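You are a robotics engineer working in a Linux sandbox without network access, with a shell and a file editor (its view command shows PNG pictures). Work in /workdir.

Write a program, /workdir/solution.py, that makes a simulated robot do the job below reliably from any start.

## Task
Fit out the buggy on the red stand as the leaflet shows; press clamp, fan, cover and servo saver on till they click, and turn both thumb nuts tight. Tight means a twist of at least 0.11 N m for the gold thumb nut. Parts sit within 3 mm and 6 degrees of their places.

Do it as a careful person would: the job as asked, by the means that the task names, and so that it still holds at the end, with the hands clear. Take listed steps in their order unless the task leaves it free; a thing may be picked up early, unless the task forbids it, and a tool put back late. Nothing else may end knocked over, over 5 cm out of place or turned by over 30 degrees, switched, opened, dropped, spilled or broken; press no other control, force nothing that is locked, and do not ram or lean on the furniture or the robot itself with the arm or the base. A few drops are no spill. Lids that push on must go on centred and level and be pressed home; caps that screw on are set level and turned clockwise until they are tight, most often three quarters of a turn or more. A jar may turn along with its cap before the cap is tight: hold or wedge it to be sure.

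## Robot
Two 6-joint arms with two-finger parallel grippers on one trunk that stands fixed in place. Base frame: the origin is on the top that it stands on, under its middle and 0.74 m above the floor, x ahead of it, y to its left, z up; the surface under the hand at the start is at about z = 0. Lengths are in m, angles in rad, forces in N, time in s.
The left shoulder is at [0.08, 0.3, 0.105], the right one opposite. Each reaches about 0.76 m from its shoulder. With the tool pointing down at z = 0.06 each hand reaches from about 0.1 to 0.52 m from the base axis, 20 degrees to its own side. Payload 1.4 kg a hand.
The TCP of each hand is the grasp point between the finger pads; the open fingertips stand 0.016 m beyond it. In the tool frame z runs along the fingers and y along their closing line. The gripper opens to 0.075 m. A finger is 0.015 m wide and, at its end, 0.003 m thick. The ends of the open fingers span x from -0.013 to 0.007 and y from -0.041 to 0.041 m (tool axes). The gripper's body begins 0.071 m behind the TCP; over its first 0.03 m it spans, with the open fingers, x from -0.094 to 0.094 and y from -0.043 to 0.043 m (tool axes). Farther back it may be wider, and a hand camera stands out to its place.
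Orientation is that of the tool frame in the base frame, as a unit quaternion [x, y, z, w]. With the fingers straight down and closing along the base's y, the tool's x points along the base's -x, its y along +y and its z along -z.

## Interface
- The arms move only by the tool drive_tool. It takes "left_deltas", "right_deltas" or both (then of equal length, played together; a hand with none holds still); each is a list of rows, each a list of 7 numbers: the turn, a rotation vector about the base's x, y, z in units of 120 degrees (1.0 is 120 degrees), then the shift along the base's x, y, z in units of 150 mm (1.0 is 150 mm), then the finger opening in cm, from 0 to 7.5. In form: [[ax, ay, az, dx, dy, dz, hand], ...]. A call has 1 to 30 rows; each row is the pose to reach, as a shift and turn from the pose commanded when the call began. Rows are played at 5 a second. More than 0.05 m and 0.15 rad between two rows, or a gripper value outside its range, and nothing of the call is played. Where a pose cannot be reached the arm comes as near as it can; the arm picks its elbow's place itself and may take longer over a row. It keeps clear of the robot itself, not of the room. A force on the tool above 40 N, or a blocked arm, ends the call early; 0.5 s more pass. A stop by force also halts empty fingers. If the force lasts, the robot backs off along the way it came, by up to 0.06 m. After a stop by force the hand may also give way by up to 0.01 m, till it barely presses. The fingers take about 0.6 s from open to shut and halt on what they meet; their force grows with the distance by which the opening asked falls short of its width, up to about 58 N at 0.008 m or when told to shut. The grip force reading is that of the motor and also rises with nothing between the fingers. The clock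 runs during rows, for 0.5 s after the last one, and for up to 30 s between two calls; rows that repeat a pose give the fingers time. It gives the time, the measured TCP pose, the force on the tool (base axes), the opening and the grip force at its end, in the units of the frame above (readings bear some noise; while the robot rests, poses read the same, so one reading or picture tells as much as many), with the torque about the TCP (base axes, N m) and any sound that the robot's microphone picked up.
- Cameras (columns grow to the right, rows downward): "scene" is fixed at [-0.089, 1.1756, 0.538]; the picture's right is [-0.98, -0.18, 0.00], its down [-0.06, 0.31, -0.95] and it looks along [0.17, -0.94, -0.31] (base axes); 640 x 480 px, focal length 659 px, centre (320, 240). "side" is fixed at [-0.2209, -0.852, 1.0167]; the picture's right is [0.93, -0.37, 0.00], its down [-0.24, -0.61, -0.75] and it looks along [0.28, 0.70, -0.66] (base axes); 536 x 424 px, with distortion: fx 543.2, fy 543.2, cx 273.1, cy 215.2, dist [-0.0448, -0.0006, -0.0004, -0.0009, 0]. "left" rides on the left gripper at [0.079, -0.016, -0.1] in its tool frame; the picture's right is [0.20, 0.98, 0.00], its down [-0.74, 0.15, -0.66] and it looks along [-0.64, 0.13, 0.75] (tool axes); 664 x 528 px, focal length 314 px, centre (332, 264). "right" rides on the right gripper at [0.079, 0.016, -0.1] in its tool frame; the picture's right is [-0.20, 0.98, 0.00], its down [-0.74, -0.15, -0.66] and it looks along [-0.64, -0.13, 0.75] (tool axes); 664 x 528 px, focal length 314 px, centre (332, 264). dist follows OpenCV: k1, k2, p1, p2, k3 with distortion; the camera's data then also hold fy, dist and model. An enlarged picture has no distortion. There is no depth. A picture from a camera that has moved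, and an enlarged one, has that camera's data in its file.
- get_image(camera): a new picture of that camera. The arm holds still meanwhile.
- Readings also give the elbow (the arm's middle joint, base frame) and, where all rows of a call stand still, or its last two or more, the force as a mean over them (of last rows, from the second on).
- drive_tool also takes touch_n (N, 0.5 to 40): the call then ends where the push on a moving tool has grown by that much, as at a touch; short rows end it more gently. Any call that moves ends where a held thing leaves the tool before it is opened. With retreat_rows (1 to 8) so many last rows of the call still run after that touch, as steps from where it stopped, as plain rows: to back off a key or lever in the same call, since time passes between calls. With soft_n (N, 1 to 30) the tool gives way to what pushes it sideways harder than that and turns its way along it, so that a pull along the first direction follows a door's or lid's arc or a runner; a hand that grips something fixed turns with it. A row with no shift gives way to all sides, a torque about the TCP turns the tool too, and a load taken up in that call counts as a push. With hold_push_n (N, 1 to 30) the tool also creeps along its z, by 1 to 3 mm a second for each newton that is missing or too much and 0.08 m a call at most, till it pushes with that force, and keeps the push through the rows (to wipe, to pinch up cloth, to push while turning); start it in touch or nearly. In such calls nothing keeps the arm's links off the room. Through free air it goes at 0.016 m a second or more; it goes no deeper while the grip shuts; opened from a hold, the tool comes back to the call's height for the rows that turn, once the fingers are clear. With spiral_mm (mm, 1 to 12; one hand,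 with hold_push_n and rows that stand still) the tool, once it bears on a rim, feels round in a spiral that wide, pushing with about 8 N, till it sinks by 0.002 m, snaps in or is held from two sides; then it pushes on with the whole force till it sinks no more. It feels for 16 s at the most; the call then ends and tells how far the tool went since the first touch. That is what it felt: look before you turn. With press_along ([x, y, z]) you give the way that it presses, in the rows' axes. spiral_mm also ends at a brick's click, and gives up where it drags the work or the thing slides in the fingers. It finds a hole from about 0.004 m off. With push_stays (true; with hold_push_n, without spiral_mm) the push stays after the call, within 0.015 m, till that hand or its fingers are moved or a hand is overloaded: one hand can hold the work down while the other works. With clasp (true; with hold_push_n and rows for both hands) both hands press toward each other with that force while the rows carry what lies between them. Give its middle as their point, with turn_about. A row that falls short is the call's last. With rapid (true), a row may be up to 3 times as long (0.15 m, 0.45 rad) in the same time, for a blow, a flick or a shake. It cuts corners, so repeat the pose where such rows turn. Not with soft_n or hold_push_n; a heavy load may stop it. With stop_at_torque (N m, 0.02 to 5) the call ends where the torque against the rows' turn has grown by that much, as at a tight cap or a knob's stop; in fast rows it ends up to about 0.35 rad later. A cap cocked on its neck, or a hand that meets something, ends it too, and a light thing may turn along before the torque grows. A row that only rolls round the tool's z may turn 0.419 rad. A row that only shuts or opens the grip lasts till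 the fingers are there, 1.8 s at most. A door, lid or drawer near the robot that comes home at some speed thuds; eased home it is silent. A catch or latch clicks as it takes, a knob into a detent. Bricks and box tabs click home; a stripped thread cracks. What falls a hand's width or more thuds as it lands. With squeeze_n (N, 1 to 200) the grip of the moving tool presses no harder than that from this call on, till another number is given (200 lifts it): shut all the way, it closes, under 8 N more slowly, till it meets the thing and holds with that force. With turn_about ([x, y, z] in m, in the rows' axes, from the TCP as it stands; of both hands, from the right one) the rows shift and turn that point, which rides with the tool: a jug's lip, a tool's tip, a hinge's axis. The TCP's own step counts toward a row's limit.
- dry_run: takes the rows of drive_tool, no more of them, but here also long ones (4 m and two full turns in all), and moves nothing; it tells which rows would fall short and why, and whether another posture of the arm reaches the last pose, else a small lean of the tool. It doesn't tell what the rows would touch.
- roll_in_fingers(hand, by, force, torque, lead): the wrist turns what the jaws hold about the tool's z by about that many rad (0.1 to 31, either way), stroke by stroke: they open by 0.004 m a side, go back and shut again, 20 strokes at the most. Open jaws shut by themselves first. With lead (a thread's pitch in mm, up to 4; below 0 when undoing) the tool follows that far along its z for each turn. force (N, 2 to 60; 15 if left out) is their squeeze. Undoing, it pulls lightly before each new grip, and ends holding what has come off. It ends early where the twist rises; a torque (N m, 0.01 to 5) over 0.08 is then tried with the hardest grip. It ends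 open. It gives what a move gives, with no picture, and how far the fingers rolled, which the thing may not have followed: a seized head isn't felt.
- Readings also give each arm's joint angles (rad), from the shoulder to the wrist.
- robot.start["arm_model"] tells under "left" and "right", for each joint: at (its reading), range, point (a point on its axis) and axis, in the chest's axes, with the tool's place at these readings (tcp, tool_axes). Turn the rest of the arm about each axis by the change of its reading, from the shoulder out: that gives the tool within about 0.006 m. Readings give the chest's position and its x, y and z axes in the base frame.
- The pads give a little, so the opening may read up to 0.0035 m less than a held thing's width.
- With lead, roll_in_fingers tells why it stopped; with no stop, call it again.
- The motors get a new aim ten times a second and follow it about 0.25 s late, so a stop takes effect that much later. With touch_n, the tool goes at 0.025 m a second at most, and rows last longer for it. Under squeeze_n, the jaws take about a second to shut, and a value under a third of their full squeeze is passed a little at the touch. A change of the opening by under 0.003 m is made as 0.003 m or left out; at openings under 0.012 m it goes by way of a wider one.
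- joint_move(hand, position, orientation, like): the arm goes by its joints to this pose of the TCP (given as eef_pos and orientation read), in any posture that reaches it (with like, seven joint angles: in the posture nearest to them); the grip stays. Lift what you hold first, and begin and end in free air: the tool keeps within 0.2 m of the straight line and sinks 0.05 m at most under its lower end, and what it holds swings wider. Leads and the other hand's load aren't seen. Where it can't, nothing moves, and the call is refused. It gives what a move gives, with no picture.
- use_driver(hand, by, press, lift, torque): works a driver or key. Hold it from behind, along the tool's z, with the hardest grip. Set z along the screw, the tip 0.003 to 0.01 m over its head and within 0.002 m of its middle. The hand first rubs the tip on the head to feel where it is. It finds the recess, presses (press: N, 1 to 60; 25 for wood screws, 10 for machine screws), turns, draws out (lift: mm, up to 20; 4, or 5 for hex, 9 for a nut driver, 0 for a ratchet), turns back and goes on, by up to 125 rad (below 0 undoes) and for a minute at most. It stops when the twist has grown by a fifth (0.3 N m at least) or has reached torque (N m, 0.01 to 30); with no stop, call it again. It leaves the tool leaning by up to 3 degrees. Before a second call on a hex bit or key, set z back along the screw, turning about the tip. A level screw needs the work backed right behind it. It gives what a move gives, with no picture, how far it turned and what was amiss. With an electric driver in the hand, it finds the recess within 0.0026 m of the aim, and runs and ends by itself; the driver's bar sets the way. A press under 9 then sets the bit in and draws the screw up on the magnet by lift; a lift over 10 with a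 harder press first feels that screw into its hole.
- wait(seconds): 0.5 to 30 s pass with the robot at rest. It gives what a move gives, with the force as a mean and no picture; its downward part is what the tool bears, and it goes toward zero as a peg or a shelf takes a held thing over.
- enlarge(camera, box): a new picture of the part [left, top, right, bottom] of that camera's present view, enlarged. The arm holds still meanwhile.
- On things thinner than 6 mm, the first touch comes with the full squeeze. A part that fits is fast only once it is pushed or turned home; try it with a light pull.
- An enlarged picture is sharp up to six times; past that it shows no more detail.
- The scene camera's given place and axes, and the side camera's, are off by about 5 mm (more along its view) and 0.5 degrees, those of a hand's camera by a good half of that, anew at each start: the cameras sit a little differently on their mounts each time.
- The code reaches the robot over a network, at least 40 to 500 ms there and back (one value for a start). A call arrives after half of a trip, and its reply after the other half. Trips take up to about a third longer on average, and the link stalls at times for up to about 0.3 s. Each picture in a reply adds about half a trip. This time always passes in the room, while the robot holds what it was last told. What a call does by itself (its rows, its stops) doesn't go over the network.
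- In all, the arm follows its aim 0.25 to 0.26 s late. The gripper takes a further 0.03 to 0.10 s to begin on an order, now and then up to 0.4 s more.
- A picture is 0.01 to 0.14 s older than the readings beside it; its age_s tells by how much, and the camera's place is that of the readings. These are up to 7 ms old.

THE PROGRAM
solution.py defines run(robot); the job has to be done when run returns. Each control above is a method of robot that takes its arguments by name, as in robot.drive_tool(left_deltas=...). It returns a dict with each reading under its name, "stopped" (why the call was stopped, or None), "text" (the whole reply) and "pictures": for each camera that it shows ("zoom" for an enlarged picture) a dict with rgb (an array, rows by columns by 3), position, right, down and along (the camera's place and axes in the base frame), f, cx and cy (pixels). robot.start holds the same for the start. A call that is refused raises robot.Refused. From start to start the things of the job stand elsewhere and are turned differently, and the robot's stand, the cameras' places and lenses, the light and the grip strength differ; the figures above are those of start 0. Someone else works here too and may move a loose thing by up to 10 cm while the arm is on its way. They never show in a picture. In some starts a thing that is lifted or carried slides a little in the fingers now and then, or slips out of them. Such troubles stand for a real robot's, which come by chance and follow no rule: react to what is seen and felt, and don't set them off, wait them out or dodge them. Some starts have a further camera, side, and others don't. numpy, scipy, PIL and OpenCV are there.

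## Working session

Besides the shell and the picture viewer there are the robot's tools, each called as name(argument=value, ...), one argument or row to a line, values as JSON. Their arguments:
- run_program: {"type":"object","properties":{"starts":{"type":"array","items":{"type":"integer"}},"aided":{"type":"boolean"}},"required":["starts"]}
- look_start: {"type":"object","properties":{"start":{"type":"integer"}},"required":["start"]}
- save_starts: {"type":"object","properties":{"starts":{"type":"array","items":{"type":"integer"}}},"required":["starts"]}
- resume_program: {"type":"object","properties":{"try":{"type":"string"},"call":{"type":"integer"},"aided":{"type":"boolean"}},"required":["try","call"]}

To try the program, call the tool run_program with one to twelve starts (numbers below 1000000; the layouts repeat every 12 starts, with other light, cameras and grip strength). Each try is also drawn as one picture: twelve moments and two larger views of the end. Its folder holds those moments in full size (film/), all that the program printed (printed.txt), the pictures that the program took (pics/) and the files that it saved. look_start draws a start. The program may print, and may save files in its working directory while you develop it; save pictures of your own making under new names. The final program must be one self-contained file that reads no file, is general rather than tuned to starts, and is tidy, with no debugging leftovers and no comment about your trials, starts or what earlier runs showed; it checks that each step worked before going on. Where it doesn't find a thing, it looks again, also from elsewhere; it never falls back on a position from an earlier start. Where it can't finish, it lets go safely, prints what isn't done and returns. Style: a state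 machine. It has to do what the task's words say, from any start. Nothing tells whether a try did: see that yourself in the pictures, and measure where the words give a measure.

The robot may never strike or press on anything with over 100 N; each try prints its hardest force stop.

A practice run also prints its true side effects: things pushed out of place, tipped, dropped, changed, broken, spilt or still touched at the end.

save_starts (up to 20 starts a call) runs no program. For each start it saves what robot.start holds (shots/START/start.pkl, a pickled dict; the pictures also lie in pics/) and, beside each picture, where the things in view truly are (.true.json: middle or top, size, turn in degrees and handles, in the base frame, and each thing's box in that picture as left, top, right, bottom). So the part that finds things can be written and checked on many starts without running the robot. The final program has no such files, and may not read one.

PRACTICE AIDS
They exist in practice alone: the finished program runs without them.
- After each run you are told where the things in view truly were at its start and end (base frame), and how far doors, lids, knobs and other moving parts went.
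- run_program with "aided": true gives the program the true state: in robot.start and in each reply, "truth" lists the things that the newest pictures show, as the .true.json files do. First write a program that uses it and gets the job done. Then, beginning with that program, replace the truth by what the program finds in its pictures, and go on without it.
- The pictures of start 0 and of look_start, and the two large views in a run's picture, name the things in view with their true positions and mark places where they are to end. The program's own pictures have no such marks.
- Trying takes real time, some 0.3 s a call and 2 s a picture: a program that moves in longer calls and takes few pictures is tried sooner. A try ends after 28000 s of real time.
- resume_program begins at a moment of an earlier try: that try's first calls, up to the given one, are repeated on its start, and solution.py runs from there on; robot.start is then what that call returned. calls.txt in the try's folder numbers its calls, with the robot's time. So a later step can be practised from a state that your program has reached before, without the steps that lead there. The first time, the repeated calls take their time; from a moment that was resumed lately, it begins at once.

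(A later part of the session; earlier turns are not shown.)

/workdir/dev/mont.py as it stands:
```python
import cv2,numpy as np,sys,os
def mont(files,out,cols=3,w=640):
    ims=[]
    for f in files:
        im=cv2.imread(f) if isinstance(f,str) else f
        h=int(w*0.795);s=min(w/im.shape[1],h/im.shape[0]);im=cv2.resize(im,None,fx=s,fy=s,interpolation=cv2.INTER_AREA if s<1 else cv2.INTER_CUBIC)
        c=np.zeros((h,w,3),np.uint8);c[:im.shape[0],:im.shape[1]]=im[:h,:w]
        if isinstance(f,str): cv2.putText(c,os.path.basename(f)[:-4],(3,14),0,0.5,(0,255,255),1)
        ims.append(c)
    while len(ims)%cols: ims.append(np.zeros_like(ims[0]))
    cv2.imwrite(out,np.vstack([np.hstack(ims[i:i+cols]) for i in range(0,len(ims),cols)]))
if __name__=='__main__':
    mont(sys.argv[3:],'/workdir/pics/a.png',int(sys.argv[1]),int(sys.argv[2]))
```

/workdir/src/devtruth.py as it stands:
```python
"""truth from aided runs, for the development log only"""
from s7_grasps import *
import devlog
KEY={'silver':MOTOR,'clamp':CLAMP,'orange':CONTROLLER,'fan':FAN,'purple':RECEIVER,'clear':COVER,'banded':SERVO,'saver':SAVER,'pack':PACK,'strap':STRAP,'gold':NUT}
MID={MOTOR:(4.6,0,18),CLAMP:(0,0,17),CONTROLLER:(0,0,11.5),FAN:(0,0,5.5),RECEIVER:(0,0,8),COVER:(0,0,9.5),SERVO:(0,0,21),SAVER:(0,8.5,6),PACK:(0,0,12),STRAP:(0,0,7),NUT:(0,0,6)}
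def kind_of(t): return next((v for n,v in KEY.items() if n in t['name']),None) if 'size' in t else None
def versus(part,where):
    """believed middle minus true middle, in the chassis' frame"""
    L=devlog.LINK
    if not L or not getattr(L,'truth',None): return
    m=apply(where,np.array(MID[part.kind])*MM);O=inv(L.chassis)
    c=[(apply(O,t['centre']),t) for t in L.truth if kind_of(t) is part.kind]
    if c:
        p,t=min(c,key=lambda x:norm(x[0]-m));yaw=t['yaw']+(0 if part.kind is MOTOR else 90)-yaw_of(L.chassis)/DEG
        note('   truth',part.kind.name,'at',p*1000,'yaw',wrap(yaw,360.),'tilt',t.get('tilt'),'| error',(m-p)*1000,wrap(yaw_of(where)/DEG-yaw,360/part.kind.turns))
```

```bash
cd /workdir && cat src/s8_sighting.py src/s9_handling.py
```

```text
from s7_grasps import *  # DEV

# ----------------------------------------------------------------------------------------------------------------------
# Sightings: of the fingers, of the buggy, and of parts whose place is roughly known
# ----------------------------------------------------------------------------------------------------------------------
FAR_HALF = [166, 0, 498, 264]


def corners_round(kind, where, pad=0.012):
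    return apply(where, np.array(list(itertools.product(*zip(kind.shape.low - pad, kind.shape.high + pad)))))


def zoom_on(arm, points, most=4.0):
    return box_round(apply(inv(arm.tool() @ arm.mount), points), 1.3, most)


def fit_mount(sight):
    """Finds how the camera sits on the hand from where the fingers show."""
    arm, shape, guess = sight.arm, sight.hand[0], inv(camera_mount(sight.arm.hand))
    starts = [best_shift(sight.views[0], shape, shifted(guess, Z * depth * MM), reach=20) for depth in range(-9, 10, 3)]
    fits = [Fit(sight.views, shape, guess, [0.004] * 3 + [0.006] * 3, (), (12, 6, 3, 3), start=where)
            for where, _ in sorted(starts, key=lambda start: -start[1])[:3]]
    fit = max(fits, key=lambda fit: fit.score)
    note('mount', arm.hand, fit.score, step_of(inv(guess) @ fit.where) * 1000)  # DEV
    arm.mount = inv(fit.where)
    sight.camera = arm.tool(sight.q) @ arm.mount
    return fit.score


def fit_buggy(bench, sight):
    """Fits the buggy in a sight and lets the arm learn from it; gives the buggy's pose as the arm believed it, or None."""
    arm, view, guess = sight.arm, sight.views[0], inv(sight.camera)
    others = sight.seen([part.thing for part in bench.parts if part is not arm.load])
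    others += [(arm.load.kind.shape, inv(arm.mount) @ arm.held)] if arm.load else []
    starts = [guess]
    if len(arm.fixes) < 3:
        axis = unit(apply(guess, BUGGY.middle))
        shifts = [best_shift(view, BUGGY, pose(turn(axis * k * 2.5 * DEG)) @ guess, others, 60) for k in range(-4, 5)]
        starts = [where for where, _ in sorted(shifts, key=lambda shift: -shift[1])[:3]]
    elif len(arm.fixes) < 8:
        starts = [best_shift(view, BUGGY, guess, others, 24)[0], guess]
    finest = max(view.f for view in sight.views)
    for start in starts:
        fit = Fit(sight.views, BUGGY, guess, arm.doubt(sight) * 9, others, (0.025 * finest, 0.014 * finest, 6, 3.5), start)
        note('buggy', arm.hand, fit.score, fit.points, step_of(sight.camera @ fit.where) * 1000); show(fit, 'b')  # DEV
        if fit.score > 0.6 and fit.points > 80:
            arm.learn(sight.q, fit)
            sight.camera, sight.located = inv(fit.where), True
            return arm.tool(sight.q) @ arm.mount @ fit.where
    return None


def viewpoint(bench, arm, cameras, margin=0.03, costs=None):
    """The nearest free posture that gives one of these camera poses, or the one of the least cost; None if there is none."""
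    q, reach = arm.solve(cameras @ inv(arm.mount))
    costs = joint_span(q - arm.q) + 0.1 * q[:, 4] ** 2 if costs is None else costs
    order = np.argsort(np.where(reach > 0.06, costs, np.inf))[:min(400, np.count_nonzero(reach > 0.06))]
    space = bench.planned_space(arm, None)
    for some in np.array_split(order, 8) if len(order) > 8 else ():
        free = some[space.all(q[some]) > margin]
        if len(free):
            return q[free[0]]
    return None


def calibrate(bench, arm):
    """Shows the arm the buggy from several sides, till it knows where its hand truly is."""
    random = np.random.default_rng(1)
    for count in range(14):
        if len(arm.fixes) < 2:
            cameras = cameras_facing(Z * 0.05, [0.3, 0.33], np.radians([50, 65, 80]), np.arange(12) * 30 * DEG)
            q = viewpoint(bench, arm, cameras, 0.05, random.random(len(cameras)) if count else None)
        else:
            target = random.uniform((-0.06, -0.1, 0.05), (0.06, 0.1, 0.05))
            cameras = cameras_facing(target, [0.2, 0.24, 0.3], np.radians([40, 55, 70, 85]), np.arange(12) * 30 * DEG)
            q = viewpoint(bench, arm, cameras, 0.04, random.random(len(cameras)))
        if q is None:
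            continue
        bench.travel(arm, q)
        sight = arm.look([None, FAR_HALF])
        if not arm.fixes:
            fit_mount(sight)
        fit_buggy(bench, sight)
        if len(arm.fixes) >= 7:
            return
    raise Trouble(f'the {arm.hand} camera does not make out the buggy')


def fit_part(bench, sight, part, spread, search=0.0):
    """Fits a part near its believed pose; the spread is in the world's axes, the search an angle in the picture."""
    view, shape, guess = sight.views[-1], part.kind.shape, inv(sight.camera) @ part.where
    others = sight.seen([thing for thing in bench.things(part) if thing[0].exact])
    start = best_shift(view, shape, guess, others, view.f * search)[0] if search else guess
    prior = covariance_in(pose(part.where[:3, :3].T, shape.middle), spread)
    fit = Fit([view], shape, guess, prior, others, (view.f * 0.015, 8, 5), start)
    note('part', part.kind.name, fit.score, fit.points, (sight.camera @ fit.where - part.where)[:3, 3] * 1000, turn_of((sight.camera @ fit.where @ inv(part.where))[:3, :3]) / DEG); show(fit, 'p')  # DEV
    return fit


def fit_load(bench, sight):
    """Fits the part in the hand, which the fingers centre and square up along their closing line."""
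    arm, view = sight.arm, sight.views[-1]
    others = sight.seen([thing for thing in bench.things(arm.load) if thing[0].exact])
    spin = 0.1 if arm.load.kind is SAVER else 0.015
    prior = covariance_in(inv(arm.held) @ pose(p=TIP), [0.002, 0.0004, 0.001, 0.012, 0.04, spin])
    fit = Fit([view], arm.load.kind.shape, inv(arm.mount) @ arm.held, prior, others, (view.f * 0.02, 8, 5))
    note('load', arm.load.kind.name, fit.score, fit.points, (arm.mount @ fit.where - arm.held)[:3, 3] * 1000, turn_of((arm.mount @ fit.where @ inv(arm.held))[:3, :3]) / DEG); show(fit, 'l')  # DEV
    return fit
from s8_sighting import *  # DEV
from devtruth import versus  # DEV

# ----------------------------------------------------------------------------------------------------------------------
# Handwork
# ----------------------------------------------------------------------------------------------------------------------
class Lost(Trouble):
    """A part is not where it was believed to be."""


class Hand:
    """What an arm does with parts."""

    def __init__(self, bench, arm):
        self.bench, self.arm = bench, arm

    @property
    def where(self):
        """The pose of the part in the hand."""
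        return self.arm.tool() @ self.arm.held

    def go(self, tool, gap=None):
        self.bench.travel(self.arm, self.arm.solve(tool)[0], gap)

    def carry(self, poses, step=0.012, force=None, point=None):
        """Leads the part through some poses; at the last one it bears with a force on a point given in its own frame."""
        point = apply(poses[-1], np.zeros(3) if point is None else point)
        self.arm.glide([where @ inv(self.arm.held) for where in poses], step, None, force, point)

    def hover(self, where, tolerance=0.0006):
        self.carry([where])
        self.arm.settle(where @ inv(self.arm.held), tolerance)

    # Taking and leaving

    def take(self, part, hold):
        arm, kind = self.arm, part.kind
        self.go(shifted(hold.tool, hold.open_way[-1]), hold.gap)
        part.where = hold.where
        sight = arm.look([zoom_on(arm, corners_round(kind, part.where))])
        fit = fit_part(self.bench, sight, part, [0.006, 0.006, 0.001, 0.006, 0.006, 0.1], 0.05)
        if fit.score < 0.3:
            raise Lost(f'the {kind.name} is not where it was')
        part.where = sight.camera @ fit.where
        versus(part, part.where)  # DEV
        tool = part.where @ hold.grasp
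        near = shifted(tool, unit(hold.open_way[0]) * min(0.01, norm(hold.open_way[0])))
        arm.glide([shifted(tool, offset) for offset in hold.open_way[::-1]] + [near])
        arm.settle(near, 0.001, 2)
        arm.glide([tool], 0.003)
        arm.settle(tool, 0.001, 2)
        miss = (inv(tool) @ arm.tool())[:3, 3]
        arm.set_grip(0)
        note('grip', miss * 1000, arm.gap * 1000, hold.width * 1000, arm.reading('gripper_force'), arm.reading('force'))  # DEV
        if abs(arm.gap + 0.0007 - hold.width) > 0.003:
            self.leave(hold.gap, hold.open_way)
            raise Lost(f'the fingers did not close on the {kind.name} as they should')
        arm.load, arm.held = part, shifted(inv(hold.grasp), -miss * (1, 0, 1))
        tool = arm.tool()
        arm.glide([shifted(tool, offset) for offset in hold.loaded_way], 0.008)
        note('lifted', arm.gap * 1000, arm.reading('force'), (arm.tool() - tool)[:3, 3] * 1000 - hold.loaded_way[-1] * 1000)  # DEV

    def check_load(self, sight=None):
        arm = self.arm
        fit = fit_load(self.bench, sight or arm.look([zoom_on(arm, corners_round(arm.load.kind, self.where))]))
        if fit.score > 0.4:
            arm.held = arm.mount @ fit.where

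    def leave(self, gap, way):
        """Opens the fingers and draws the hand back."""
        arm = self.arm
        arm.load = None
        arm.glide([arm.tool()])
        arm.set_grip(gap)
        tool = arm.tool()
        arm.glide([shifted(tool, offset) for offset in way], 0.008)

    def land(self, where, beyond=0.004):
        """Lowers the part to a pose and some way beyond; tells how far above that pose it comes to rest."""
        self.hover(shifted(where, Z * 0.003))
        self.carry([shifted(where, -Z * beyond)], 0.0015)
        return (self.where - where)[2, 3]

    def put_down(self, hold):
        arm, part = self.arm, self.arm.load
        self.go(shifted(hold.tool, hold.loaded_way[-1]))
        self.check_load()
        self.carry([shifted(hold.where, offset) for offset in hold.loaded_way[::-1]])
        height = self.land(hold.where)
        part.where = resting(part.kind, self.where)
        note('put down', height * 1000, arm.reading('force'))  # DEV
        self.leave(hold.gap, hold.open_way)

    # Seating

    def sight_seat(self, seat):
        """Looks at the part in the hand and at its seat; gives the seat as the arm has it."""
        arm, kind = self.arm, self.arm.load.kind
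        sight = arm.look([None, zoom_on(arm, np.vstack([corners_round(kind, where) for where in (seat, self.where)]))])
        self.check_load(sight)
        world = fit_buggy(self.bench, sight)
        if world is None:
            raise Trouble('the buggy is not where it was')
        arm.load.where = sight.tool @ arm.held
        versus(arm.load, arm.load.where)  # DEV
        for base in self.bench.parts:
            if base.kind.name == kind.base:
                fit = fit_part(self.bench, sight, base, [0.0005, 0.0005, 0.0003, 0.005, 0.005, 0.015])
                base.where = sight.camera @ fit.where if fit.score > 0.5 else base.where
                versus(base, base.where)  # DEV
                seat = base.where @ inv(base.seat) @ seat
        return world @ seat

    def approach(self, hold):
        """Brings the part over its seat; gives the seat as the arm has it."""
        kind = self.arm.load.kind
        self.go(shifted(hold.tool, hold.loaded_way[-1]))
        self.carry([shifted(hold.where, offset) for offset in hold.loaded_way[:0:-1] + [Z * (kind.entry + 0.007)]])
        seat = self.sight_seat(hold.where)
        self.hover(shifted(seat, Z * (kind.entry + 0.004)), 0.001)
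        return seat

    def seat(self, hold):
        """Puts the part in its place and makes it fast; the fingers stay on it."""
        kind = self.arm.load.kind
        way_in = {MOTOR: self.lay_in, CLAMP: self.clip_on, SAVER: self.slip_on, STRAP: self.slip_on, NUT: self.slip_on}
        seat = self.approach(hold)
        for _ in range(3):
            clicks = self.arm.link.clicks
            if way_in.get(kind, self.slide_in)(seat) and (kind.button is None or self.press(clicks)) or not self.comes_off():
                return
            self.carry([shifted(self.where, Z * 0.003), shifted(seat, Z * (kind.entry + 0.007))], 0.004)
            seat = self.sight_seat(hold.where)
        raise Trouble(f'the {kind.name} does not go into its place')

    def lay_in(self, seat):
        height = self.land(shifted(seat, Z * MOTOR.rim), MOTOR.rim - MOTOR.drop + 0.001) + MOTOR.rim
        note('laid', *self.off(seat))  # DEV
        return height < MOTOR.drop + 0.003

    def clip_on(self, seat):
        height = self.land(shifted(seat, Z * CLAMP.rim), 0.006)
        note('laid', *self.off(seat))  # DEV
        return height < 0.003

    def slip_on(self, seat):
        kind = self.arm.load.kind
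        height = self.land(shifted(seat, Z * kind.rim), kind.rim + 0.002)
        note('laid', *self.off(seat))  # DEV
        return height < -kind.rim / 2

    def off(self, seat):  # DEV
        return np.r_[(self.where - seat)[:3, 3] * 1000, turn_of((self.where @ inv(seat))[:3, :3]) / DEG], self.arm.reading('force')  # DEV

    def slide_in(self, seat):
        """Sets the part on the rim of its tray, dips one corner into it, slides that home and brings the rest down."""
        kind, over = self.arm.load.kind, self.arm.load.kind.corner[0] < 0
        way = np.r_[np.sign(inv(seat)[:2, :3] @ self.arm.tool()[:3, 0] + 0.01 * np.array([1, -1])), 0]
        low = np.r_[kind.corner, 0] * way
        onward = seat[:3, :3] @ way
        start = shifted(seat, Z * kind.rim - onward * 0.0024)
        rim = self.land(start)
        note('rim', *self.off(seat))  # DEV
        angles = np.clip(0.003 / (2 * np.abs(kind.corner)), 2.5 * DEG, 6 * DEG) * np.sign(low[:2])
        dip = pose(turn([-angles[1], angles[0], 0]))
        self.carry([shifted(start, Z * rim) @ dip], 0.003, -Z * 3, low)
        note('dip', *self.off(seat))  # DEV
        home = shifted(seat, onward * 0.0007 + Z * rim)
        self.carry([shifted(home, Z * kind.rim) @ dip], 0.001, onward * 1.8 - Z * 2, low)
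        note('slid', *self.off(seat))  # DEV
        self.carry([shifted(home, Z * (kind.rim - 0.002)), home], 0.002, onward * 1.8 - Z * 4)
        note('level', *self.off(seat))  # DEV
        self.carry([shifted(seat, Z * rim)], 0.001, -Z * 4)
        note('down', *self.off(seat))  # DEV
        return kind.button is not None or (self.where - seat)[2, 3] - rim < 0.4 * kind.rim

    def press(self, clicks):
        """Pushes the part straight down, harder and harder; tells whether it has clicked."""
        where, button, link = self.where, self.arm.load.kind.button, self.arm.link
        for force in range(9, 50, 6):
            if link.clicks > clicks or self.arm.reading('force')[2] > 31:
                break
            self.carry([where] * 2, 0.001, -Z * force, button * (1, 1, 0))
            note('press', force, *self.off(where))  # DEV
        self.carry([where] * 2, 0.001)
        return link.clicks > clicks

    def comes_off(self):
        """Tries the part with a pull that is too light to lift the buggy."""
        where = self.where
        self.carry([shifted(where, Z * 0.005)], 0.002)
        note('pull', *self.off(where))  # DEV
        if (self.where - where)[2, 3] > 0.002:
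            return True
        self.carry([where], 0.002)
        return False
```

```bash
cd /workdir && cat src/s11_job.py src/devlog.py src/devtruth.py dev/r.py dev/g1.py dev/g2.py dev/f1.py dev/l.py dev/m.py solution.py
```

```text
from s9_handling import *  # DEV

# ----------------------------------------------------------------------------------------------------------------------
# The job, as a state machine: each state is a method that returns the next one
# ----------------------------------------------------------------------------------------------------------------------
STEPS = [(kind, seat) for kind in KIT for seat in kind.seats]
MOST_SETBACKS = 8


class Job:
    def __init__(self, link):
        self.bench = Bench({hand: Arm(link, hand) for hand in HANDS})
        self.step, self.setbacks = 0, 0
        self.part, self.hand, self.holds = None, None, None

    def run(self, state=None):
        state = state or self.locate
        while state:
            try:
                state = self.entering(state)  # DEV
                state = state and state()
            except Trouble as trouble:
                note('TROUBLE', trouble)  # DEV
                self.setbacks += 1
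                state = self.recover if self.setbacks <= MOST_SETBACKS else self.give_up

    def entering(self, state):  # DEV
        return state  # DEV

    def options(self, where, seated=False):
        return [Options(self.bench.planned_space(arm, self.part), self.part.kind, where, seated)
                for arm in self.bench.arms.values()]

    def choose(self):
        if self.step == len(STEPS):
            return self.finish
        kind, seat = STEPS[self.step]
        loose = [part for part in self.bench.parts if part.kind is kind and part.seat is None]
        if not loose:
            return self.search
        self.part = loose[0]
        move = next_move(self.bench, self.part, self.options(self.part.where), self.options(seat, True))
        if move is None:
            raise Trouble(f'there is no way to take the {kind.name}')
        *self.holds, self.direct = move
        first, last = self.holds  # DEV
        note('MOVE', kind.name, first.arm.hand, first.cost, np.arccos(min(1, -first.tool[2, 2])) / DEG, '>', last.cost, np.arccos(min(1, -last.tool[2, 2])) / DEG, self.direct or last.where[:2, 3] * 1000, 'tip', apply(first.grasp, TIP) * 1000, 'w', first.width * 1000)  # DEV
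        self.hand = Hand(self.bench, self.holds[0].arm)
        return self.take

    def take(self):
        self.hand.take(self.part, self.holds[0])
        return self.seat if self.direct else self.stage

    def stage(self):
        self.hand.put_down(self.holds[1])
        return self.choose

    def seat(self):
        self.hand.seat(self.holds[1])
        return self.release

    def release(self):
        hold = self.holds[1]
        self.part.where = hold.where
        self.hand.leave(hold.gap, hold.open_way)
        return self.check

    def check(self):
        arm, part = self.hand.arm, self.part
        sight = arm.look([None, zoom_on(arm, corners_round(part.kind, part.where, 0.02))])
        fit_buggy(self.bench, sight)
        fit = fit_part(self.bench, sight, part, [0.002] * 3 + [0.03] * 3)
        part.seat, part.where = part.where, sight.camera @ fit.where
        versus(part, part.where)  # DEV
        self.step, self.setbacks = self.step + 1, 0
        return self.choose

    def recover(self):
        arm = self.hand.arm
        if arm.load and arm.gap > self.holds[0].width - 0.004:
            self.hand.carry([shifted(self.hand.where, Z * 0.03)])
            return self.seat if self.direct else self.stage
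        arm.load = None
        arm.glide([shifted(arm.tool(), Z * 0.02)])
        self.bench.parts.remove(self.part)
        return self.search

    def give_up(self):
        return None

    def finish(self):
        return None
"""development log: note() goes to out.txt in the run's folder, show() saves a fit"""
import numpy as np, time, sys
F=None;LINK=None;T0=time.time();PICS=True
def fmt(v):
    if isinstance(v,np.ndarray) and v.ndim==0: v=v.item()
    if isinstance(v,np.ndarray): return '['+' '.join(fmt(x) for x in v)+']'
    if isinstance(v,(float,np.floating)): return f'{v:.2f}'.rstrip('0').rstrip('.') if abs(v)<3 else f'{v:.1f}'
    return str(v)
def count(): return len(LINK.log) if LINK else 0
def note(*a):
    if F: print(count(),f'{time.time()-T0:.0f}s',*map(fmt,a),file=F,flush=True)
def show(fit,tag=''):
    if F and F is not sys.stdout and PICS and fit.matches:
        import cv2
        from t2 import drawfit,bright
        v=fit.matches[-1][0].view
        cv2.imwrite(f'fit{count():04d}{tag.replace(" ","_")}.jpg',drawfit(bright(v.rgb),fit,v),[1,80])
"""truth from aided runs, for the development log only"""
from s7_grasps import *
import devlog
KEY={'silver':MOTOR,'clamp':CLAMP,'orange':CONTROLLER,'fan':FAN,'purple':RECEIVER,'clear':COVER,'banded':SERVO,'saver':SAVER,'pack':PACK,'strap':STRAP,'gold':NUT}
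MID={MOTOR:(4.6,0,18),CLAMP:(0,0,17),CONTROLLER:(0,0,11.5),FAN:(0,0,5.5),RECEIVER:(0,0,8),COVER:(0,0,9.5),SERVO:(0,0,21),SAVER:(0,8.5,6),PACK:(0,0,12),STRAP:(0,0,7),NUT:(0,0,6)}
def kind_of(t): return next((v for n,v in KEY.items() if n in t['name']),None) if 'size' in t else None
def versus(part,where):
    """believed middle minus true middle, in the chassis' frame"""
    L=devlog.LINK
    if not L or not getattr(L,'truth',None): return
    m=apply(where,np.array(MID[part.kind])*MM);O=inv(L.chassis)
    c=[(apply(O,t['centre']),t) for t in L.truth if kind_of(t) is part.kind]
    if c:
        p,t=min(c,key=lambda x:norm(x[0]-m));yaw=t['yaw']+(0 if part.kind is MOTOR else 90)-yaw_of(L.chassis)/DEG
        note('   truth',part.kind.name,'at',p*1000,'yaw',wrap(yaw,360.),'tilt',t.get('tilt'),'| error',(m-p)*1000,wrap(yaw_of(where)/DEG-yaw,360/part.kind.turns))
"""experiment runner: logging link, checkpoints, aided survey"""
import sys,os,pickle,time,copyreg,glob,traceback
sys.path[:0]=['/workdir/src','/workdir/dev']
import devlog
from s9_handling import *
from devtruth import *
from f1 import BB
from x import true_parts
np.set_printoptions(precision=4,suppress=True,linewidth=170)
def kind_named(n): return next(k for k in KIT if k.name==n)
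copyreg.pickle(Kind,lambda k:(kind_named,(k.name,)))
def start_no(): return int(os.getcwd().split('start')[-1])
def nolink(): return None
class LogLink(Link):
    def __init__(s,robot,n=0):
        super().__init__(robot);s.log=[None]*n;s.seen={};s.truth=None;s.chassis=BB(start_no());s.take(robot.start)
        devlog.LINK=s;devlog.F=open('out.txt','w');devlog.T0=time.time()
    def __reduce__(s): return nolink,()
    def take(s,r):
        if r.get('truth'):
            s.truth=r['truth']
            for t in s.truth:
                if kind_of(t): s.seen[t['name'],tuple(t['centre']) if 'gold' in t['name'] else 0]=t
                if t['name']=='buggy chassis': s.chassis=flat(*t['centre'][:2],0,(t['yaw']+90)*DEG)@flat(0,-.009)
    def call(s,name,**k):
        t=time.time();r=super().call(name,**k);s.take(r)
        s.log.append(dict(n=len(s.log)+1,name=name,args=k,r={a:b for a,b in r.items() if a!='pictures'},dt=time.time()-t))
        if r.get('heard') or r.get('stopped'): note('   HEARD',r.get('heard'),r.get('stopped'))
        return r
    def save(s): pickle.dump(s.log,open('log.pkl','wb'))
def checkpoint(L,state,tag=''):
    L.call('wait',seconds=.5);pickle.dump(state,open(f'ck{len(L.log)}.pkl','wb'));note('CHECKPOINT',tag)
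def restore(robot,path):
    n=int(path.split('ck')[-1]);L=LogLink(robot,n);b=pickle.load(open(glob.glob('/workdir/runs/'+path.replace('/','_*/')+'.pkl')[0],'rb'))
    for a in getattr(b,'bench',b).arms.values(): a.link=L
    return L,b
def fresh(robot,hands=HANDS):
    L=LogLink(robot);A={h:Arm(L,h) for h in HANDS};b=Bench(A)
    for a in A.values(): a.origin=inv(BB(start_no()))
    for h in hands: calibrate(b,A[h])
    b.parts=sorted([Part(k,w) for k,w in true_parts(list(L.seen.values()),start_no())],key=lambda p:KIT.index(p.kind))
    note([p.kind.name for p in b.parts]);return L,b
def opts(b,p,where,seated=False): return [Options(b.planned_space(a,p),p.kind,where,seated) for a in b.arms.values()]
def lean(h): return round(np.degrees(np.arccos(min(1,-h.tool[2,2]))))
def fetch(b,p,seat):
    """takes the part up, by way of staging; gives the hand and the hold at the seat"""
    for n in range(5):
        first,last,direct=next_move(b,p,opts(b,p,p.where),opts(b,p,seat,True))
        note('MOVE',p.kind.name,first.arm.hand,first.cost,lean(first),'>',last.cost,lean(last),direct or last.where[:2,3]*1000,'tip',apply(first.grasp,TIP)*1000,'w',first.width*1000)
        h=Hand(b,first.arm);h.take(p,first)
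        if direct: return h,last
        h.put_down(last)
def part(b,kind): return next(p for p in b.parts if p.kind is kind and p.seat is None)
def done(h,hold):
    p=h.arm.load;p.where=p.seat=flat(*p.kind.seats[np.argmin([norm((s-hold.where)[:3,3]) for s in p.kind.seats])][:3,3],yaw_of(hold.where));h.leave(hold.gap,hold.open_way)
    s=h.arm.look([None,zoom_on(h.arm,corners_round(p.kind,p.where,.02))]);fit_buggy(h.bench,s)
    f=fit_part(h.bench,s,p,[.002]*3+[.03]*3);versus(p,s.camera@f.where)
from s11_job import *
class Aided(Job):
    stop=None;marks=('choose','seat')
    def entering(s,state):
        n=state.__name__
        if s.stop and s.stop(s,n): checkpoint(devlog.LINK,(s,n),f'{n} {s.step}');return None
        if n in s.marks and not getattr(s,'resumed',0): checkpoint(devlog.LINK,(s,n),f'{n} {s.step}')
        s.resumed=0;return state
    def locate(s):
        for a in s.bench.arms.values(): a.origin=inv(BB(start_no()))
        for a in s.bench.arms.values(): calibrate(s.bench,a)
        return s.search
    def search(s):
        L=devlog.LINK;b=s.bench
        if b.parts:
            a=s.hand.arm;a.look([None]);T=L.truth
        else: T=list(L.seen.values())
        for k,w in true_parts(T,start_no()):
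            if sum(p.kind is k for p in b.parts)<len(k.seats) and all(p.kind is not k or norm(p.middle-w[:3,3])>.015 for p in b.parts): b.parts.append(Part(k,w));note('found',k.name,w[:3,3]*1000)
        if not any(p.kind is STEPS[s.step][0] for p in b.parts): return None
        return s.choose
def go_on(robot,path=None,stop=None,cls=Aided,step=None):
    """runs the job from a checkpoint ('013/ck45') or from the start"""
    if path:
        n=int(path.split('ck')[-1]);L=LogLink(robot,n);D=pickle.load(open(glob.glob('/workdir/runs/'+path.replace('/','_*/')+'.pkl')[0],'rb'))
        if isinstance(D,Bench): job=cls.__new__(cls);job.bench=D;job.step=job.setbacks=0;name='choose'
        else: job,name=D;job.__class__=cls
        for a in job.bench.arms.values(): a.link=L
        job.resumed=1
        if step is not None: job.step=step
    else: L=LogLink(robot);job=cls(L);name='locate'
    cls.stop=staticmethod(stop) if stop else None
    try: job.run(getattr(job,name))
    except Exception: traceback.print_exc(file=devlog.F)
    finally: L.save()
    return job
from x import *
from s7_grasps import *
import json
class Fake:
    def __init__(s,st): s.start=st
def truth_of(i):
    T={}
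    for f in glob.glob(f'/workdir/shots/{i}/pics/*.true.json'):
        for t in json.load(open(f))['things']:
            if 'size' in t: T[t['name'],tuple(t['centre'])]=t
    return list(T.values())
def bench_of(i):
    st=pickle.load(open(f'/workdir/shots/{i}/start.pkl','rb'));L=Link(Fake(st));A={h:Arm(L,h) for h in HANDS}
    for a in A.values(): a.origin=inv(BB(i))
    b=Bench(A);b.parts=[Part(k,w) for k,w in true_parts(truth_of(i),i)];b.parts.sort(key=lambda p:KIT.index(p.kind));return b
def opts(b,p,where,seated=False): return [Options(b.planned_space(a,p),p.kind,where,seated) for a in b.arms.values()]
def lean(h): return round(np.degrees(np.arccos(min(1,-h.tool[2,2]))))
def bring(b,p,goals):
    s=''
    for n in range(4):
        m=next_move(b,p,opts(b,p,p.where),goals())
        if m is None: return s+' NO MOVE',None
        s+=f' [{m[0].arm.hand[0]} {m[0].cost:.1f}/{lean(m[0])} > {m[1].cost:.1f}/{lean(m[1])}'+(']' if m[2] else f' at {(m[1].where[:2,3]*1000).round()}]')
        if m[2]: return s,m[1]
        p.where=resting(p.kind,m[1].where)
    return s+' LOOP',None
def graspable(b,p): return min(cheapest(o.costs,o.hold)[0] for o in opts(b,p,p.where))
if __name__=='__main__':
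  for i in eval(sys.argv[1]):
    b=bench_of(i);nuts=0;print('layout',i);strap=next(p for p in b.parts if p.kind is STRAP)
    for p in b.parts:
        t=time.time();seat=p.kind.seats[nuts if p.kind is NUT else 0];nuts+=p.kind is NUT;s=''
        for q in [p] if p.kind is not STRAP else [q for q in b.parts if q.kind is NUT]:
          for n in range(3):
            if graspable(b,q)<WORST_HOLD: break
            ch=strokes(b,q,strap)[:90]
            if not ch: s+=' NO STROKE';break
            r,h=bring(b,strap,lambda:[Sweeps(b.planned_space(a,strap),q,ch) for a in b.arms.values()]);s+=f' RAKE {q.kind.name} {(q.middle[:2]*1000).round()}'+r
            if h is None: break
            q.where=shifted(q.where,h.shift-unit(h.shift)*.006);s+=f' to {(q.middle[:2]*1000).round()}'
        r,h=bring(b,p,lambda:opts(b,p,seat,True))
        print(f'  {p.kind.name[:8]:8s}',s+r,f'{time.time()-t:.0f}s',flush=True)
        if p.kind is not NUT or 1: p.where=seat
from g1 import *
BALL=lambda r:Shape([],[('hand',unit(np.random.default_rng(0).normal(size=(60,3)))*r)])
def render(things,target,az,el,dist=.5,size=(480,400),f=900,spheres=None):
    aim=rot(2,az*DEG)@rot(1,-np.pi/2-el*DEG)@rot(2,np.pi/2);cam=pose(aim,target-dist*aim[:,2])
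    u,v=np.meshgrid(np.arange(size[0])-size[0]/2,np.arange(size[1])-size[1]/2);rays=unit(np.stack([u,v,0*u+f],-1).reshape(-1,3))
    out=[]
    for r in np.array_split(rays,24):
        d,c,n,t=cast([(s,inv(cam)@w) for s,w in things],r);col=np.array([(110,110,120) if k=='any' else COLOURS[k] for k in COLOUR_NAMES],float)[c]
        if spheres is not None:
            C=apply(inv(cam),spheres[:,:3]);al=r@C.T;h=spheres[:,3]**2-((C**2).sum(1)-al**2);e=np.where((h>0)&(al>0),al-np.sqrt(np.maximum(h,0)),np.inf);k=e.argmin(1);e=e.min(1);m=e<d
            n[m]=unit(r[m]*e[m,None]-C[k[m]]);col[m]=(60,140,60);t[m]=0
        out.append(np.where(t[:,None]<0,col*1.4,(col+25)*(0.6+0.9*np.abs(n@unit([.3,-.5,-1])))[:,None]))
    return np.clip(np.vstack(out),0,255).reshape(size[1],size[0],3)[...,::-1].astype(np.uint8).copy()
if __name__=='__main__':
  ims=[]
  for i,name,k in [(0,'rece',0),(2,'fan',0),(2,'pack',0),(3,'speed',0),(4,'pack',0),(4,'thumb',0),(5,'pack',0),(5,'thumb',0),(6,'clamp',0),(6,'thumb',0),(7,'rece',0),(7,'servo sa',0),(8,'motor',0),(10,'servo',0),(10,'thumb',0),(11,'speed',0),(11,'servo',0),(11,'strap',0),(8,'fan',0),(4,'speed',0)]:
    b=bench_of(i);ps=[p for p in b.parts if p.kind.name.startswith(name)];p=ps[k]
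    if name=='thumb': p=min(ps,key=lambda p:distance_to(b.things(p),p.middle[None]+Z*.03)[0])
    im=render(b.things(),p.middle,180,89.9,1.0,(380,380),1100);cv2.circle(im,(190,190),4,(0,255,0),-1)
    cv2.putText(im,f'{i} {name} {(p.middle[:2]*1000).round()}',(5,20),0,.6,(0,255,255),2);ims.append(im)
    for q in b.parts[:b.parts.index(p)]: q.where=q.kind.seats[0]
    s=f'{i} {name}'
    for h,a in b.arms.items():
        sp=b.planned_space(a,p);T,W,_=grasps(p.kind);T=p.where@T;q,m=a.solve(T);ok=m>.02;s+=f' | {h[0]} d={norm((p.middle-apply(a.base,arm_base(h)))[:2]):.2f} ik {ok.sum()}'
        if ok.any():
            sp.gap=W.max()+.012;ok&=sp.body(q)>.002;s+=f' body {ok.sum()}';ok&=np.array([sp.fingers(t[None],w+.006)[0]>.0005 if o else False for t,w,o in zip(T,W,ok)]);s+=f' fing {ok.sum()}'
    print(s)
  mont(ims,'pics/a.png',5,380)
from t2 import *
BC={0:(.27,.054),1:(.32,.304),2:(.27,.054),3:(.32,.054),4:(.27,.054),5:(.32,.204),6:(.32,.104),7:(.32,.304),8:(.32,.104),9:(.27,.054),10:(.27,.054),11:(.27,.054)}
def BB(i): return flat(BC[i%12][0],BC[i%12][1]-.009)
def undist(p):
    if p.get('dist') is None: return p
    K=np.array([[p['f'],0,p['cx']-.5],[0,p['fy'],p['cy']-.5],[0,0,1]]);q=dict(p);q['rgb']=cv2.undistort(p['rgb'],K,p['dist']);return q
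def wire(im,p,solids,M,s,col=(0,255,0)):
    sh=Shape(solids);v=View(p);W=inv(camT(p))@M
    for (a,b),sharp,n in zip(sh.edges,sh.sharp,sh.normals):
        f=n@(inv(W)[:3,3]-sh.corners[a])>0
        if not sharp and f[0]==f[1]: continue
        P=apply(W,sh.corners[[a,b]])
        if P[:,2].min()<.05: continue
        u=((v.project(P)+.5)*s).astype(int);cv2.line(im,tuple(map(int,u[0])),tuple(map(int,u[1])),col,1)
FURN=[prism('any',[(220,0),(345,265),(420,0)],1,-190,210),block('any',(146,266),(-463,-343),(0,76)),block('any',(-110,100),(-480,-335),(0,30)),block('any',(-400,420),(-900,350),(-1,0))]
ROB=[disc('any',2,95,0,35,(-10,0)),rod('any',(-10,0,50),(-200,0,550),36)]+mirrored([block('any',(24,96),(200,400),(0,4)),disc('any',2,76,0,140,(60,300))],1)
if __name__=='__main__':
    exec(sys.argv[1]);ims=[]
    for i,c in L:
        p=undist(load(f'shots/{i}/pics/000_{c}.png'));s=960/p['rgb'].shape[1];im=bright(p['rgb'],s)
        wire(im,p,FURN,BB(i),s);wire(im,p,ROB,np.eye(4),s,(0,0,255))
        st=pickle.load(open(f'shots/{i}/start.pkl','rb'))
        for h in HANDS:
            F=link_frames(h,readq(st,h));u=(View(p).project(apply(inv(camT(p)),np.array([f[:3,3] for f in F])))*s).astype(np.int32);cv2.polylines(im,[u],False,(255,0,255),1)
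        ims.append(im)
    mont(ims,'pics/a.png',2,960)
"""l.py RUN A B names... : readings and truth for calls A..B"""
import pickle,sys,glob
L=pickle.load(open(glob.glob(f'/workdir/runs/{sys.argv[1]}_*')[0]+'/log.pkl','rb'));h=sys.argv[4]
for e in L[int(sys.argv[2])-1:int(sys.argv[3])]:
    r=e['r'];T=[(t['centre'],t.get('yaw'),t.get('tilt')) for n in sys.argv[5:] for t in r.get('truth',[]) if n in t['name']]
    print(e['n'],e['name'][:5],r.get(h+'_eef_pos'),r.get(h+'_opening'),r.get(h+'_force'),r.get('heard',''),str(T).replace(', ',' '))
import sys,glob,cv2
sys.path.insert(0,'/workdir/dev')
from mont import mont
n=int(sys.argv[1]);fs=sys.argv[2:];ims=[]
for f in fs:
    im=cv2.imread(f);cv2.putText(im,f.split('/')[-1][:24],(5,22),0,.7,(0,255,255),2);ims.append(im)
mont(ims,'/workdir/pics/a.png',n,min(664,1920//n))
import sys; sys.path.insert(0,'/workdir/dev')
from r import *
def run(robot):
    go_on(robot,'013/ck45',lambda j,n:j.step==7 and n=='release' or j.setbacks>1,step=2)
```

```bash
cd /workdir && cat runs/018*/out.txt | cut -c1-200 | sed -n '1,30p;85,140p'; ls runs/018*/ | tr '\n' ' '; cat dev/x.py | head -60; cat dev/t2.py | head -50
```

```text
45 3s MOVE speed controller left 0 0 > 0 0 True tip [0 0 9.0] w 34.0
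46 6s off after travel [11.6 -19.3 18.3 -4.4 9.5 4.9]
50 9s part speed controller 0.93 775 [-0.43 1.31 -0.82] [0.17 0.21 -0.15]
50 9s    truth speed controller at [-76.0 218.0 12.0] yaw -41.0 tilt 0 | error [-0.39 1.27 -1.32] -0.15
57 12s grip [-0.48 -0.41 -0.6] 33.2 34.0 57.3 [0 0.6 2.8]
58 13s lifted 31.9 [0.3 -1.2 -1.2] [1.61 1.13 -1.91]
59 14s CHECKPOINT seat 2
63 18s load speed controller 0.36 718 [0.01 -0.98 0.37] [-0.16 -2.17 0.37]
63 19s buggy left 0.77 1189 [0.24 -0.47 -0.49 -1.39 1.85 0.4]
63 19s    truth speed controller at [31.0 -17.0 56.0] yaw 0 tilt 1 | error [0.33 1.03 12.3] 0.11
72 26s rim [0.35 2.03 11.1 -0.19 -1.06 -0] [1.2 1.2 13.5]
73 28s dip [0.41 0.01 13.5 4.0 4.2 0.08] [-1.6 0.8 6.7]
74 29s slid [2.54 -1.4 14.3 4.3 4.6 0.13] [-2.7 2.6 8.0]
75 31s level [1.88 -0.73 11.4 0.03 -0.37 0.32] [-0.5 3.9 11.6]
76 32s down [0.83 1.67 11.0 0.05 -0.32 0.42] [0.3 -0.3 9.7]
77 33s pull [-0.84 -1.59 1.78 -0.13 0.27 -0.11] [-1.8 -0.2 -0.6]
83 36s buggy left 0.8 1283 [-0.67 0.16 0.17 -1.29 3.3 0.37]
83 37s part speed controller 0.94 707 [0.05 -0.44 -0.45] [-0.46 0.04 -0.16]
83 37s    truth speed controller at [32.0 -17.0 55.0] yaw 0 tilt 0 | error [0.06 -0.35 -0.95] -0.16
84 37s CHECKPOINT choose 3
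84 40s MOVE fan left 2.59 24.0 > 1.26 24.0 [155.0 45.0] tip [0 9.0 5.0] w 28.0
86 42s part fan 0.96 409 [0.31 0.06 -1.56] [0.38 0.12 -0.58]
86 42s    truth fan at [108.0 118.0 6.0] yaw -64.0 tilt 0 | error [0.32 0.02 -2.06] -0.58
92 45s grip [-0.38 0.29 -0.87] 26.7 28.0 57.4 [0 0.1 1.6]
93 47s lifted 26.7 [2.5 0.6 -0.6] [0.11 -0.64 -3.1]
95 48s load fan 0.98 454 [1.15 -0 -0.75] [0.53 0.54 -0.57]
101 53s put down -0.38 [-1.1 -0.7 1.3]
105 55s CHECKPOINT choose 3
105 55s MOVE fan left 0 0 > 0 0 True tip [0 0 5.0] w 28.0
107 56s part fan 0.76 475 [-0.8 1.15 -1.14] [-0.05 0.05 0.17]
205 145s load cover 0.88 605 [0.29 0.16 -1] [-0.17 0.92 1.21]
205 146s buggy left 0.85 775 [-0.01 0.74 -0.51 1.11 1.83 3.3]
205 146s    truth cover at [31.0 30.0 77.0] yaw -2 tilt 1 | error [-0.41 -0.49 0.41] 0.49
211 151s rim [-2.28 1.29 7.6 -0.22 -0.09 -0.16] [1.6 1.1 9.1]
212 153s dip [-2.65 1.4 7.6 -5.9 -3.8 0.15] [2.3 -0.6 2.1]
213 154s slid [1.53 -2.82 8.5 -6.3 -4.3 0.11] [-4.2 1.6 0.5]
214 156s level [1.55 -2.76 1.62 -0.84 0.24 0.08] [-2.6 1.1 5.5]
215 158s down [-0.32 0.46 1.88 -0.31 0.22 0.1] [2.8 0.2 2.1]
216 159s press 9 [0.22 -0.02 -0.48 0.1 -0.05 -0.14] [1.9 0.4 7.0]
217 159s press 15 [0.03 0.12 -1.13 0.04 0.06 0.1] [2 -0.2 13.5]
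218 160s    HEARD snap None
218 160s press 21 [0 -0.06 -2.31 0 0.2 0.07] [1.9 0.8 14.2]
224 166s buggy left 0.83 991 [-0.35 -0.06 0.07 0.18 0.69 1.6]
224 166s part cover 0.84 471 [-0 -0.54 0.59] [-2.13 -0.1 -0.02]
224 166s    truth cover at [32.0 31.0 53.0] yaw 0 tilt 0 | error [-0.02 -0.19 0.08] -0.02
225 166s CHECKPOINT choose 6
225 166s MOVE servo left 0 0 > 0 0 True tip [0 0 18.0] w 20.0
227 169s part servo 0.96 392 [-0.68 -0.6 -0.63] [-0.05 0.03 0.6]
227 169s    truth servo at [-217.0 163.0 21.0] yaw 164.0 tilt 0 | error [-0.67 -0.58 -0.63] 0.6
233 172s grip [-0.09 -0.38 -1.01] 19.2 20.0 58.3 [0 2.1 0.1]
234 174s lifted 19.2 [-0.6 -0.5 -2.4] [1.36 -1.07 -1.24]
235 174s CHECKPOINT seat 6
240 182s load servo 0.95 360 [-1.5 0.31 -0.15] [-0.22 0.01 0.12]
240 182s buggy left 0.7 926 [0.49 1.57 -0.22 10.4 -9.1 -1.06]
240 182s    truth servo at [34.0 76.0 98.0] yaw 0 tilt 0 | error [1.1 0.07 -1.03] -0.23
246 187s rim [2.78 2.96 9.2 0.16 0.11 0.04] [1.1 0.1 6.8]
247 189s dip [2.41 2.81 10.5 6.2 -4.5 0.17] [1.8 -0.9 3.9]
248 190s slid [-1.55 -3.2 8.5 5.2 -4.1 -0.11] [3.3 2.3 0.8]
249 193s level [-1.66 -2.33 -1.53 -0.07 0.74 0.09] [3.7 1.9 6.3]
250 194s down [0.07 -0.91 -1.39 0.02 0.15 0.24] [1.9 -0.8 1.9]
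255 198s buggy left 0.71 936 [-0.69 -0.83 0.24 -4.7 -0.45 -1.32]
255 198s part servo 0.96 322 [-0.67 -0.34 -0.46] [0.27 0.41 0.17]
255 198s    truth servo at [32.0 76.0 64.0] yaw 0 tilt 0 | error [-0.52 -0.44 -0.46] 0.18
256 199s CHECKPOINT choose 7
256 201s MOVE servo saver left 6.4 12.0 > 1.16 12.0 True tip [0 0 5.0] w 15.0
259 209s part servo saver 0.92 304 [0.18 -1.17 0.31] [-0.05 -0.01 0.06]
259 209s    truth servo saver at [-113.0 72.0 6.0] yaw -105.0 tilt 0 | error [0.18 -1.16 0.31] 0.06
267 213s grip [35.5 -8.6 -132.1] 0 15.0 41.3 [-1.2 -0.5 -1.2]
270 214s TROUBLE the fingers did not close on the servo saver as they should
272 215s found servo saver [-121.2 74.2 0]
273 215s CHECKPOINT choose 7
273 217s MOVE servo saver left 6.4 12.0 > 1.16 12.0 True tip [0 0 5.0] w 15.0
274 220s off after travel [-20.0 101.9 -78.4 123.8 -214.1 -73.3]
277 222s part servo saver 0.92 315 [-0.21 -0.06 0.34] [-0.03 -0.01 0.09]
277 222s    truth servo saver at [-113.0 72.0 6.0] yaw -105.0 tilt 0 | error [-0.2 -0.05 0.34] 0.09
285 225s grip [25.3 -5.0 -118.8] 0 15.0 44.9 [-1.1 -0.5 -1]
288 226s TROUBLE the fingers did not close on the servo saver as they should
289 227s CHECKPOINT recover 7
calls.txt ck105.pkl ck116.pkl ck139.pkl ck159.pkl ck169.pkl ck192.pkl ck201.pkl ck225.pkl ck235.pkl ck256.pkl ck273.pkl ck289.pkl ck59.pkl ck84.pkl film film.png fit0050p.jpg fit0063b.jpg fit0063l.jpg fit0083b.jpg fit0083p.jpg fit0086p.jpg fit0095l.jpg fit0107p.jpg fit0120b.jpg fit0120l.jpg fit0120p.jpg fit0138b.jpg fit0138p.jpg fit0141p.jpg fit0149l.jpg fit0161p.jpg fit0173b.jpg fit0173l.jpg fit0191b.jpg fit0191p.jpg fit0194p.jpg fit0205b.jpg fit0205l.jpg fit0224b.jpg fit0224p.jpg fit0227p.jpg fit0240b.jpg fit0240l.jpg fit0255b.jpg fit0255p.jpg fit0259p.jpg fit0277p.jpg log.pkl out.txt pics printed.txt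 solution.py """experiment helpers on top of src"""
import sys,os,pickle,time
sys.path[:0]=['/workdir/src','/workdir/dev']
from s6_arm import *
from f1 import BB
np.set_printoptions(precision=4,suppress=True,linewidth=170)
def start_no(): return int(os.getcwd().split('start')[-1])
class LogLink(Link):
    def __init__(s,robot): super().__init__(robot);s.log=[];s.arms={};s.npic=0
    def call(s,name,**k):
        t=time.time();r=super().call(name,**k)
        s.log.append(dict(n=len(s.log)+1,name=name,args=k,r={a:b for a,b in r.items() if a!='pictures'},cmd={h:a.commanded.copy() for h,a in s.arms.items()},last={a:b for a,b in s.state.items() if a not in('pictures','truth')},dt=time.time()-t))
        return r
    def save(s): pickle.dump(s.log,open('log.pkl','wb'))
def setup(robot):
    L=LogLink(robot);A={h:Arm(L,h) for h in HANDS};L.arms=A;O=inv(BB(start_no()))
    for a in A.values(): a.origin=O
    things=[(BUGGY,np.eye(4)),(FURNITURE,np.eye(4)),(MAST,O)]+[(ARM_FOOT,O@flat(.06,.3*s)) for s in(1,-1)]
    return L,A,things
def space(A,h,things,gap=OPEN,load=None):
    o=A['right' if h=='left' else 'left'];return Space(A[h],things,np.vstack(arm_spheres(o.hand,o.frames(o.q),OPEN)),gap,load)
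def best_view(a,sp,cams,margin=.03,rand=None):
    q,m=a.solve(cams@inv(a.mount));q=q[m>.06]
    if not len(q): return None
    cost=joint_span(q-a.q)+.1*q[:,4]**2 if rand is None else rand.random(len(q))
    q=q[np.argsort(cost)][:300];ok=sp.all(q)>margin
    return q[ok][0] if ok.any() else None
def go(a,sp,q,margin=.025):
    w=sp.route(a.q,q,margin)
    if w is None: print('no route');return False
    a.follow(w[1:]);return True
def mount_fit(a,sight):
    sh=hand_shape(round(sight.gap/MM));g=inv(camera_mount(a.hand))
    c=sorted([best_shift(sight.views[0],sh,shifted(g,Z*d*MM),reach=20) for d in(-9,-6,-3,0,3,6,9)],key=lambda x:-x[1])[:3]
    f=max([Fit(sight.views,sh,g,[.004]*3+[.006]*3,(),(12,6,3,3),start=w) for w,_ in c],key=lambda f:f.score);a.mount=inv(f.where);return f.score
def register(a,s,learn=True):
    g=inv(s.camera);C=a.doubt(s);o=[s.hand];best=None
    if len(a.fixes)<3:
        m=unit(apply(g,BUGGY.middle))
        c=sorted([best_shift(s.views[0],BUGGY,pose(turn(m*k*2.5*DEG))@g,o,reach=60) for k in range(-4,5)],key=lambda x:-x[1])[:3]
    else: c=[best_shift(s.views[0],BUGGY,g,o,reach=24)]
    for w,sc in c:
        f=Fit(s.views,BUGGY,g,C*9,o,(16,10,6,3,3),start=w)
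        if best is None or f.score>best.score: best=f
        if f.score>.7: break
    if best.score>.6:
        if learn: a.learn(s.q,best)
        s.camera=inv(best.where);s.located=True
    return best
from t2 import load,bright,draw,drawfit,ortho,mont,bundle,mk
import glob
def sights(run):
    """data.pkl entries with their pictures"""
    log=pickle.load(open(run+'/log.pkl','rb'));D=pickle.load(open(run+'/data.pkl','rb'))
    files=[f for f in sorted(glob.glob(run+'/pics/*.png'),key=lambda f:int(os.path.basename(f).split('_')[0])) if not os.path.basename(f).startswith('000_')]
    of={e['n']:files.pop(0) for e in log if e['name'] in('get_image','enlarge')}
    for d in D:
        n=d['n'];d['files']=[]
        while n in of: d['files'].insert(0,of[n]);n-=1
        d['last']=log[d['n']-1]['last']
import sys,json,pickle,glob,os,time
sys.path[:0]=['/workdir/src','/workdir/dev']
from s4_vision import *
from mont import mont
np.set_printoptions(precision=4,suppress=True,linewidth=170)
def load(f):
    p=json.load(open(f[:-4]+'.json'));p={k:(np.array(v) if isinstance(v,list) else v) for k,v in p.items()}
    p['rgb']=cv2.imread(f)[...,::-1].copy();p['file']=f;return p
def camT(p): return pose(squared_up(np.array([p['right'],p['down'],p['along']]).T),p['position'])
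def readq(r,h):
    a=r[h+'_joint angles'];s=-1 if h=='left' else 1
    return np.array([s*a[0],a[1],a[3],a[4],s*(a[5]-np.pi/2),s*a[6]])
def readT(r,h): return pose(Rotation.from_quat(r[h+'_orientation']).as_matrix(),r[h+'_eef_pos'])
def bright(rgb,s=1,g=0.7):
    im=(255*np.clip(np.asarray(rgb,float)[...,::-1]/255.,0,1)**g).astype(np.uint8)
    return cv2.resize(im,None,fx=s,fy=s,interpolation=cv2.INTER_CUBIC) if s!=1 else im
def draw(im,view,shape,where,others=(),s=1,col=(0,255,0),allsolids=True):
    """all visible edges as thin dots"""
    if allsolids and shape.exact<len(shape.solids):
        if not hasattr(shape,'full'): shape.full=Shape([(COLOUR_NAMES[c],v/MM) for c,v in zip(shape.colour,shape.solids)])
        shape=shape.full
    ends=shape.corners[shape.edges]
    facing=np.einsum('ijk,ik->ij',shape.normals,inv(where)[:3,3]-ends[:,0])>0
    seen=apply(where,ends[(facing[:,0]!=facing[:,1])|(facing.all(1)&shape.sharp)])
    L=norm(seen[:,1]-seen[:,0])*view.f*s/np.maximum(seen[:,:,2].mean(1),.04)
    P=np.vstack([a+(b-a)*((np.arange(int(l/3)+1)+.5)/(int(l/3)+1))[:,None] for (a,b),l in zip(seen,L)])
    P=P[(P[:,2]>.01)&view.inside(view.project(P))]
    d=cast([(shape,where),*others],unit(P))[0];P=P[d>norm(P)-0.0004]
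    uv=np.rint((view.project(P)+.5)*s-.5).astype(int).clip(0,np.array(im.shape[1::-1])-1)
    im[uv[:,1],uv[:,0]]=col
    return im
def drawfit(im,fit,view,s=1):
    for o,miss,w in fit.matches:
        if o.view is not view: continue
        p=(view.project(apply(fit.where,o.points))+.5)*s-.5
        for a,ww,pl in zip(np.rint(p).astype(int),w,o.plain):
            cv2.circle(im,tuple(int(x) for x in a),1,((255,255,0) if pl else (0,255,0)) if ww>.12 else ((255,0,255) if pl else (0,0,255)),-1)
    return im
def ortho(view,cam,origin,u,v,ur,vr,s=4.0,grid=10,gain=1.0):
    U,V=np.meshgrid(np.arange(ur[0],ur[1],1/s)+.5/s,np.arange(vr[1],vr[0],-1/s)-.5/s)
    P=(np.asarray(origin)+U[...,None]*np.asarray(u)+V[...,None]*np.asarray(v))/1000
    uv=view.project(apply(inv(cam),P.reshape(-1,3))).reshape(U.shape+(2,)).astype(np.float32)
    im=bright(cv2.remap(view.rgb,uv,None,cv2.INTER_CUBIC)*gain)
    if grid:
        o=im.copy()
        for a in range(int(np.ceil(ur[0]/grid))*grid,int(ur[1]),grid):
            x=int((a-ur[0])*s);cv2.line(o,(x,0),(x,im.shape[0]),(0,255,0) if a%(5*grid) else (0,255,255),1)
        for a in range(int(np.ceil(vr[0]/grid))*grid,int(vr[1]),grid):
            y=int((vr[1]-a)*s);cv2.line(o,(0,y),(im.shape[1],y),(0,255,0) if a%(5*grid) else (0,255,255),1)
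        im=cv2.addWeighted(im,.75,o,.25,0)
```

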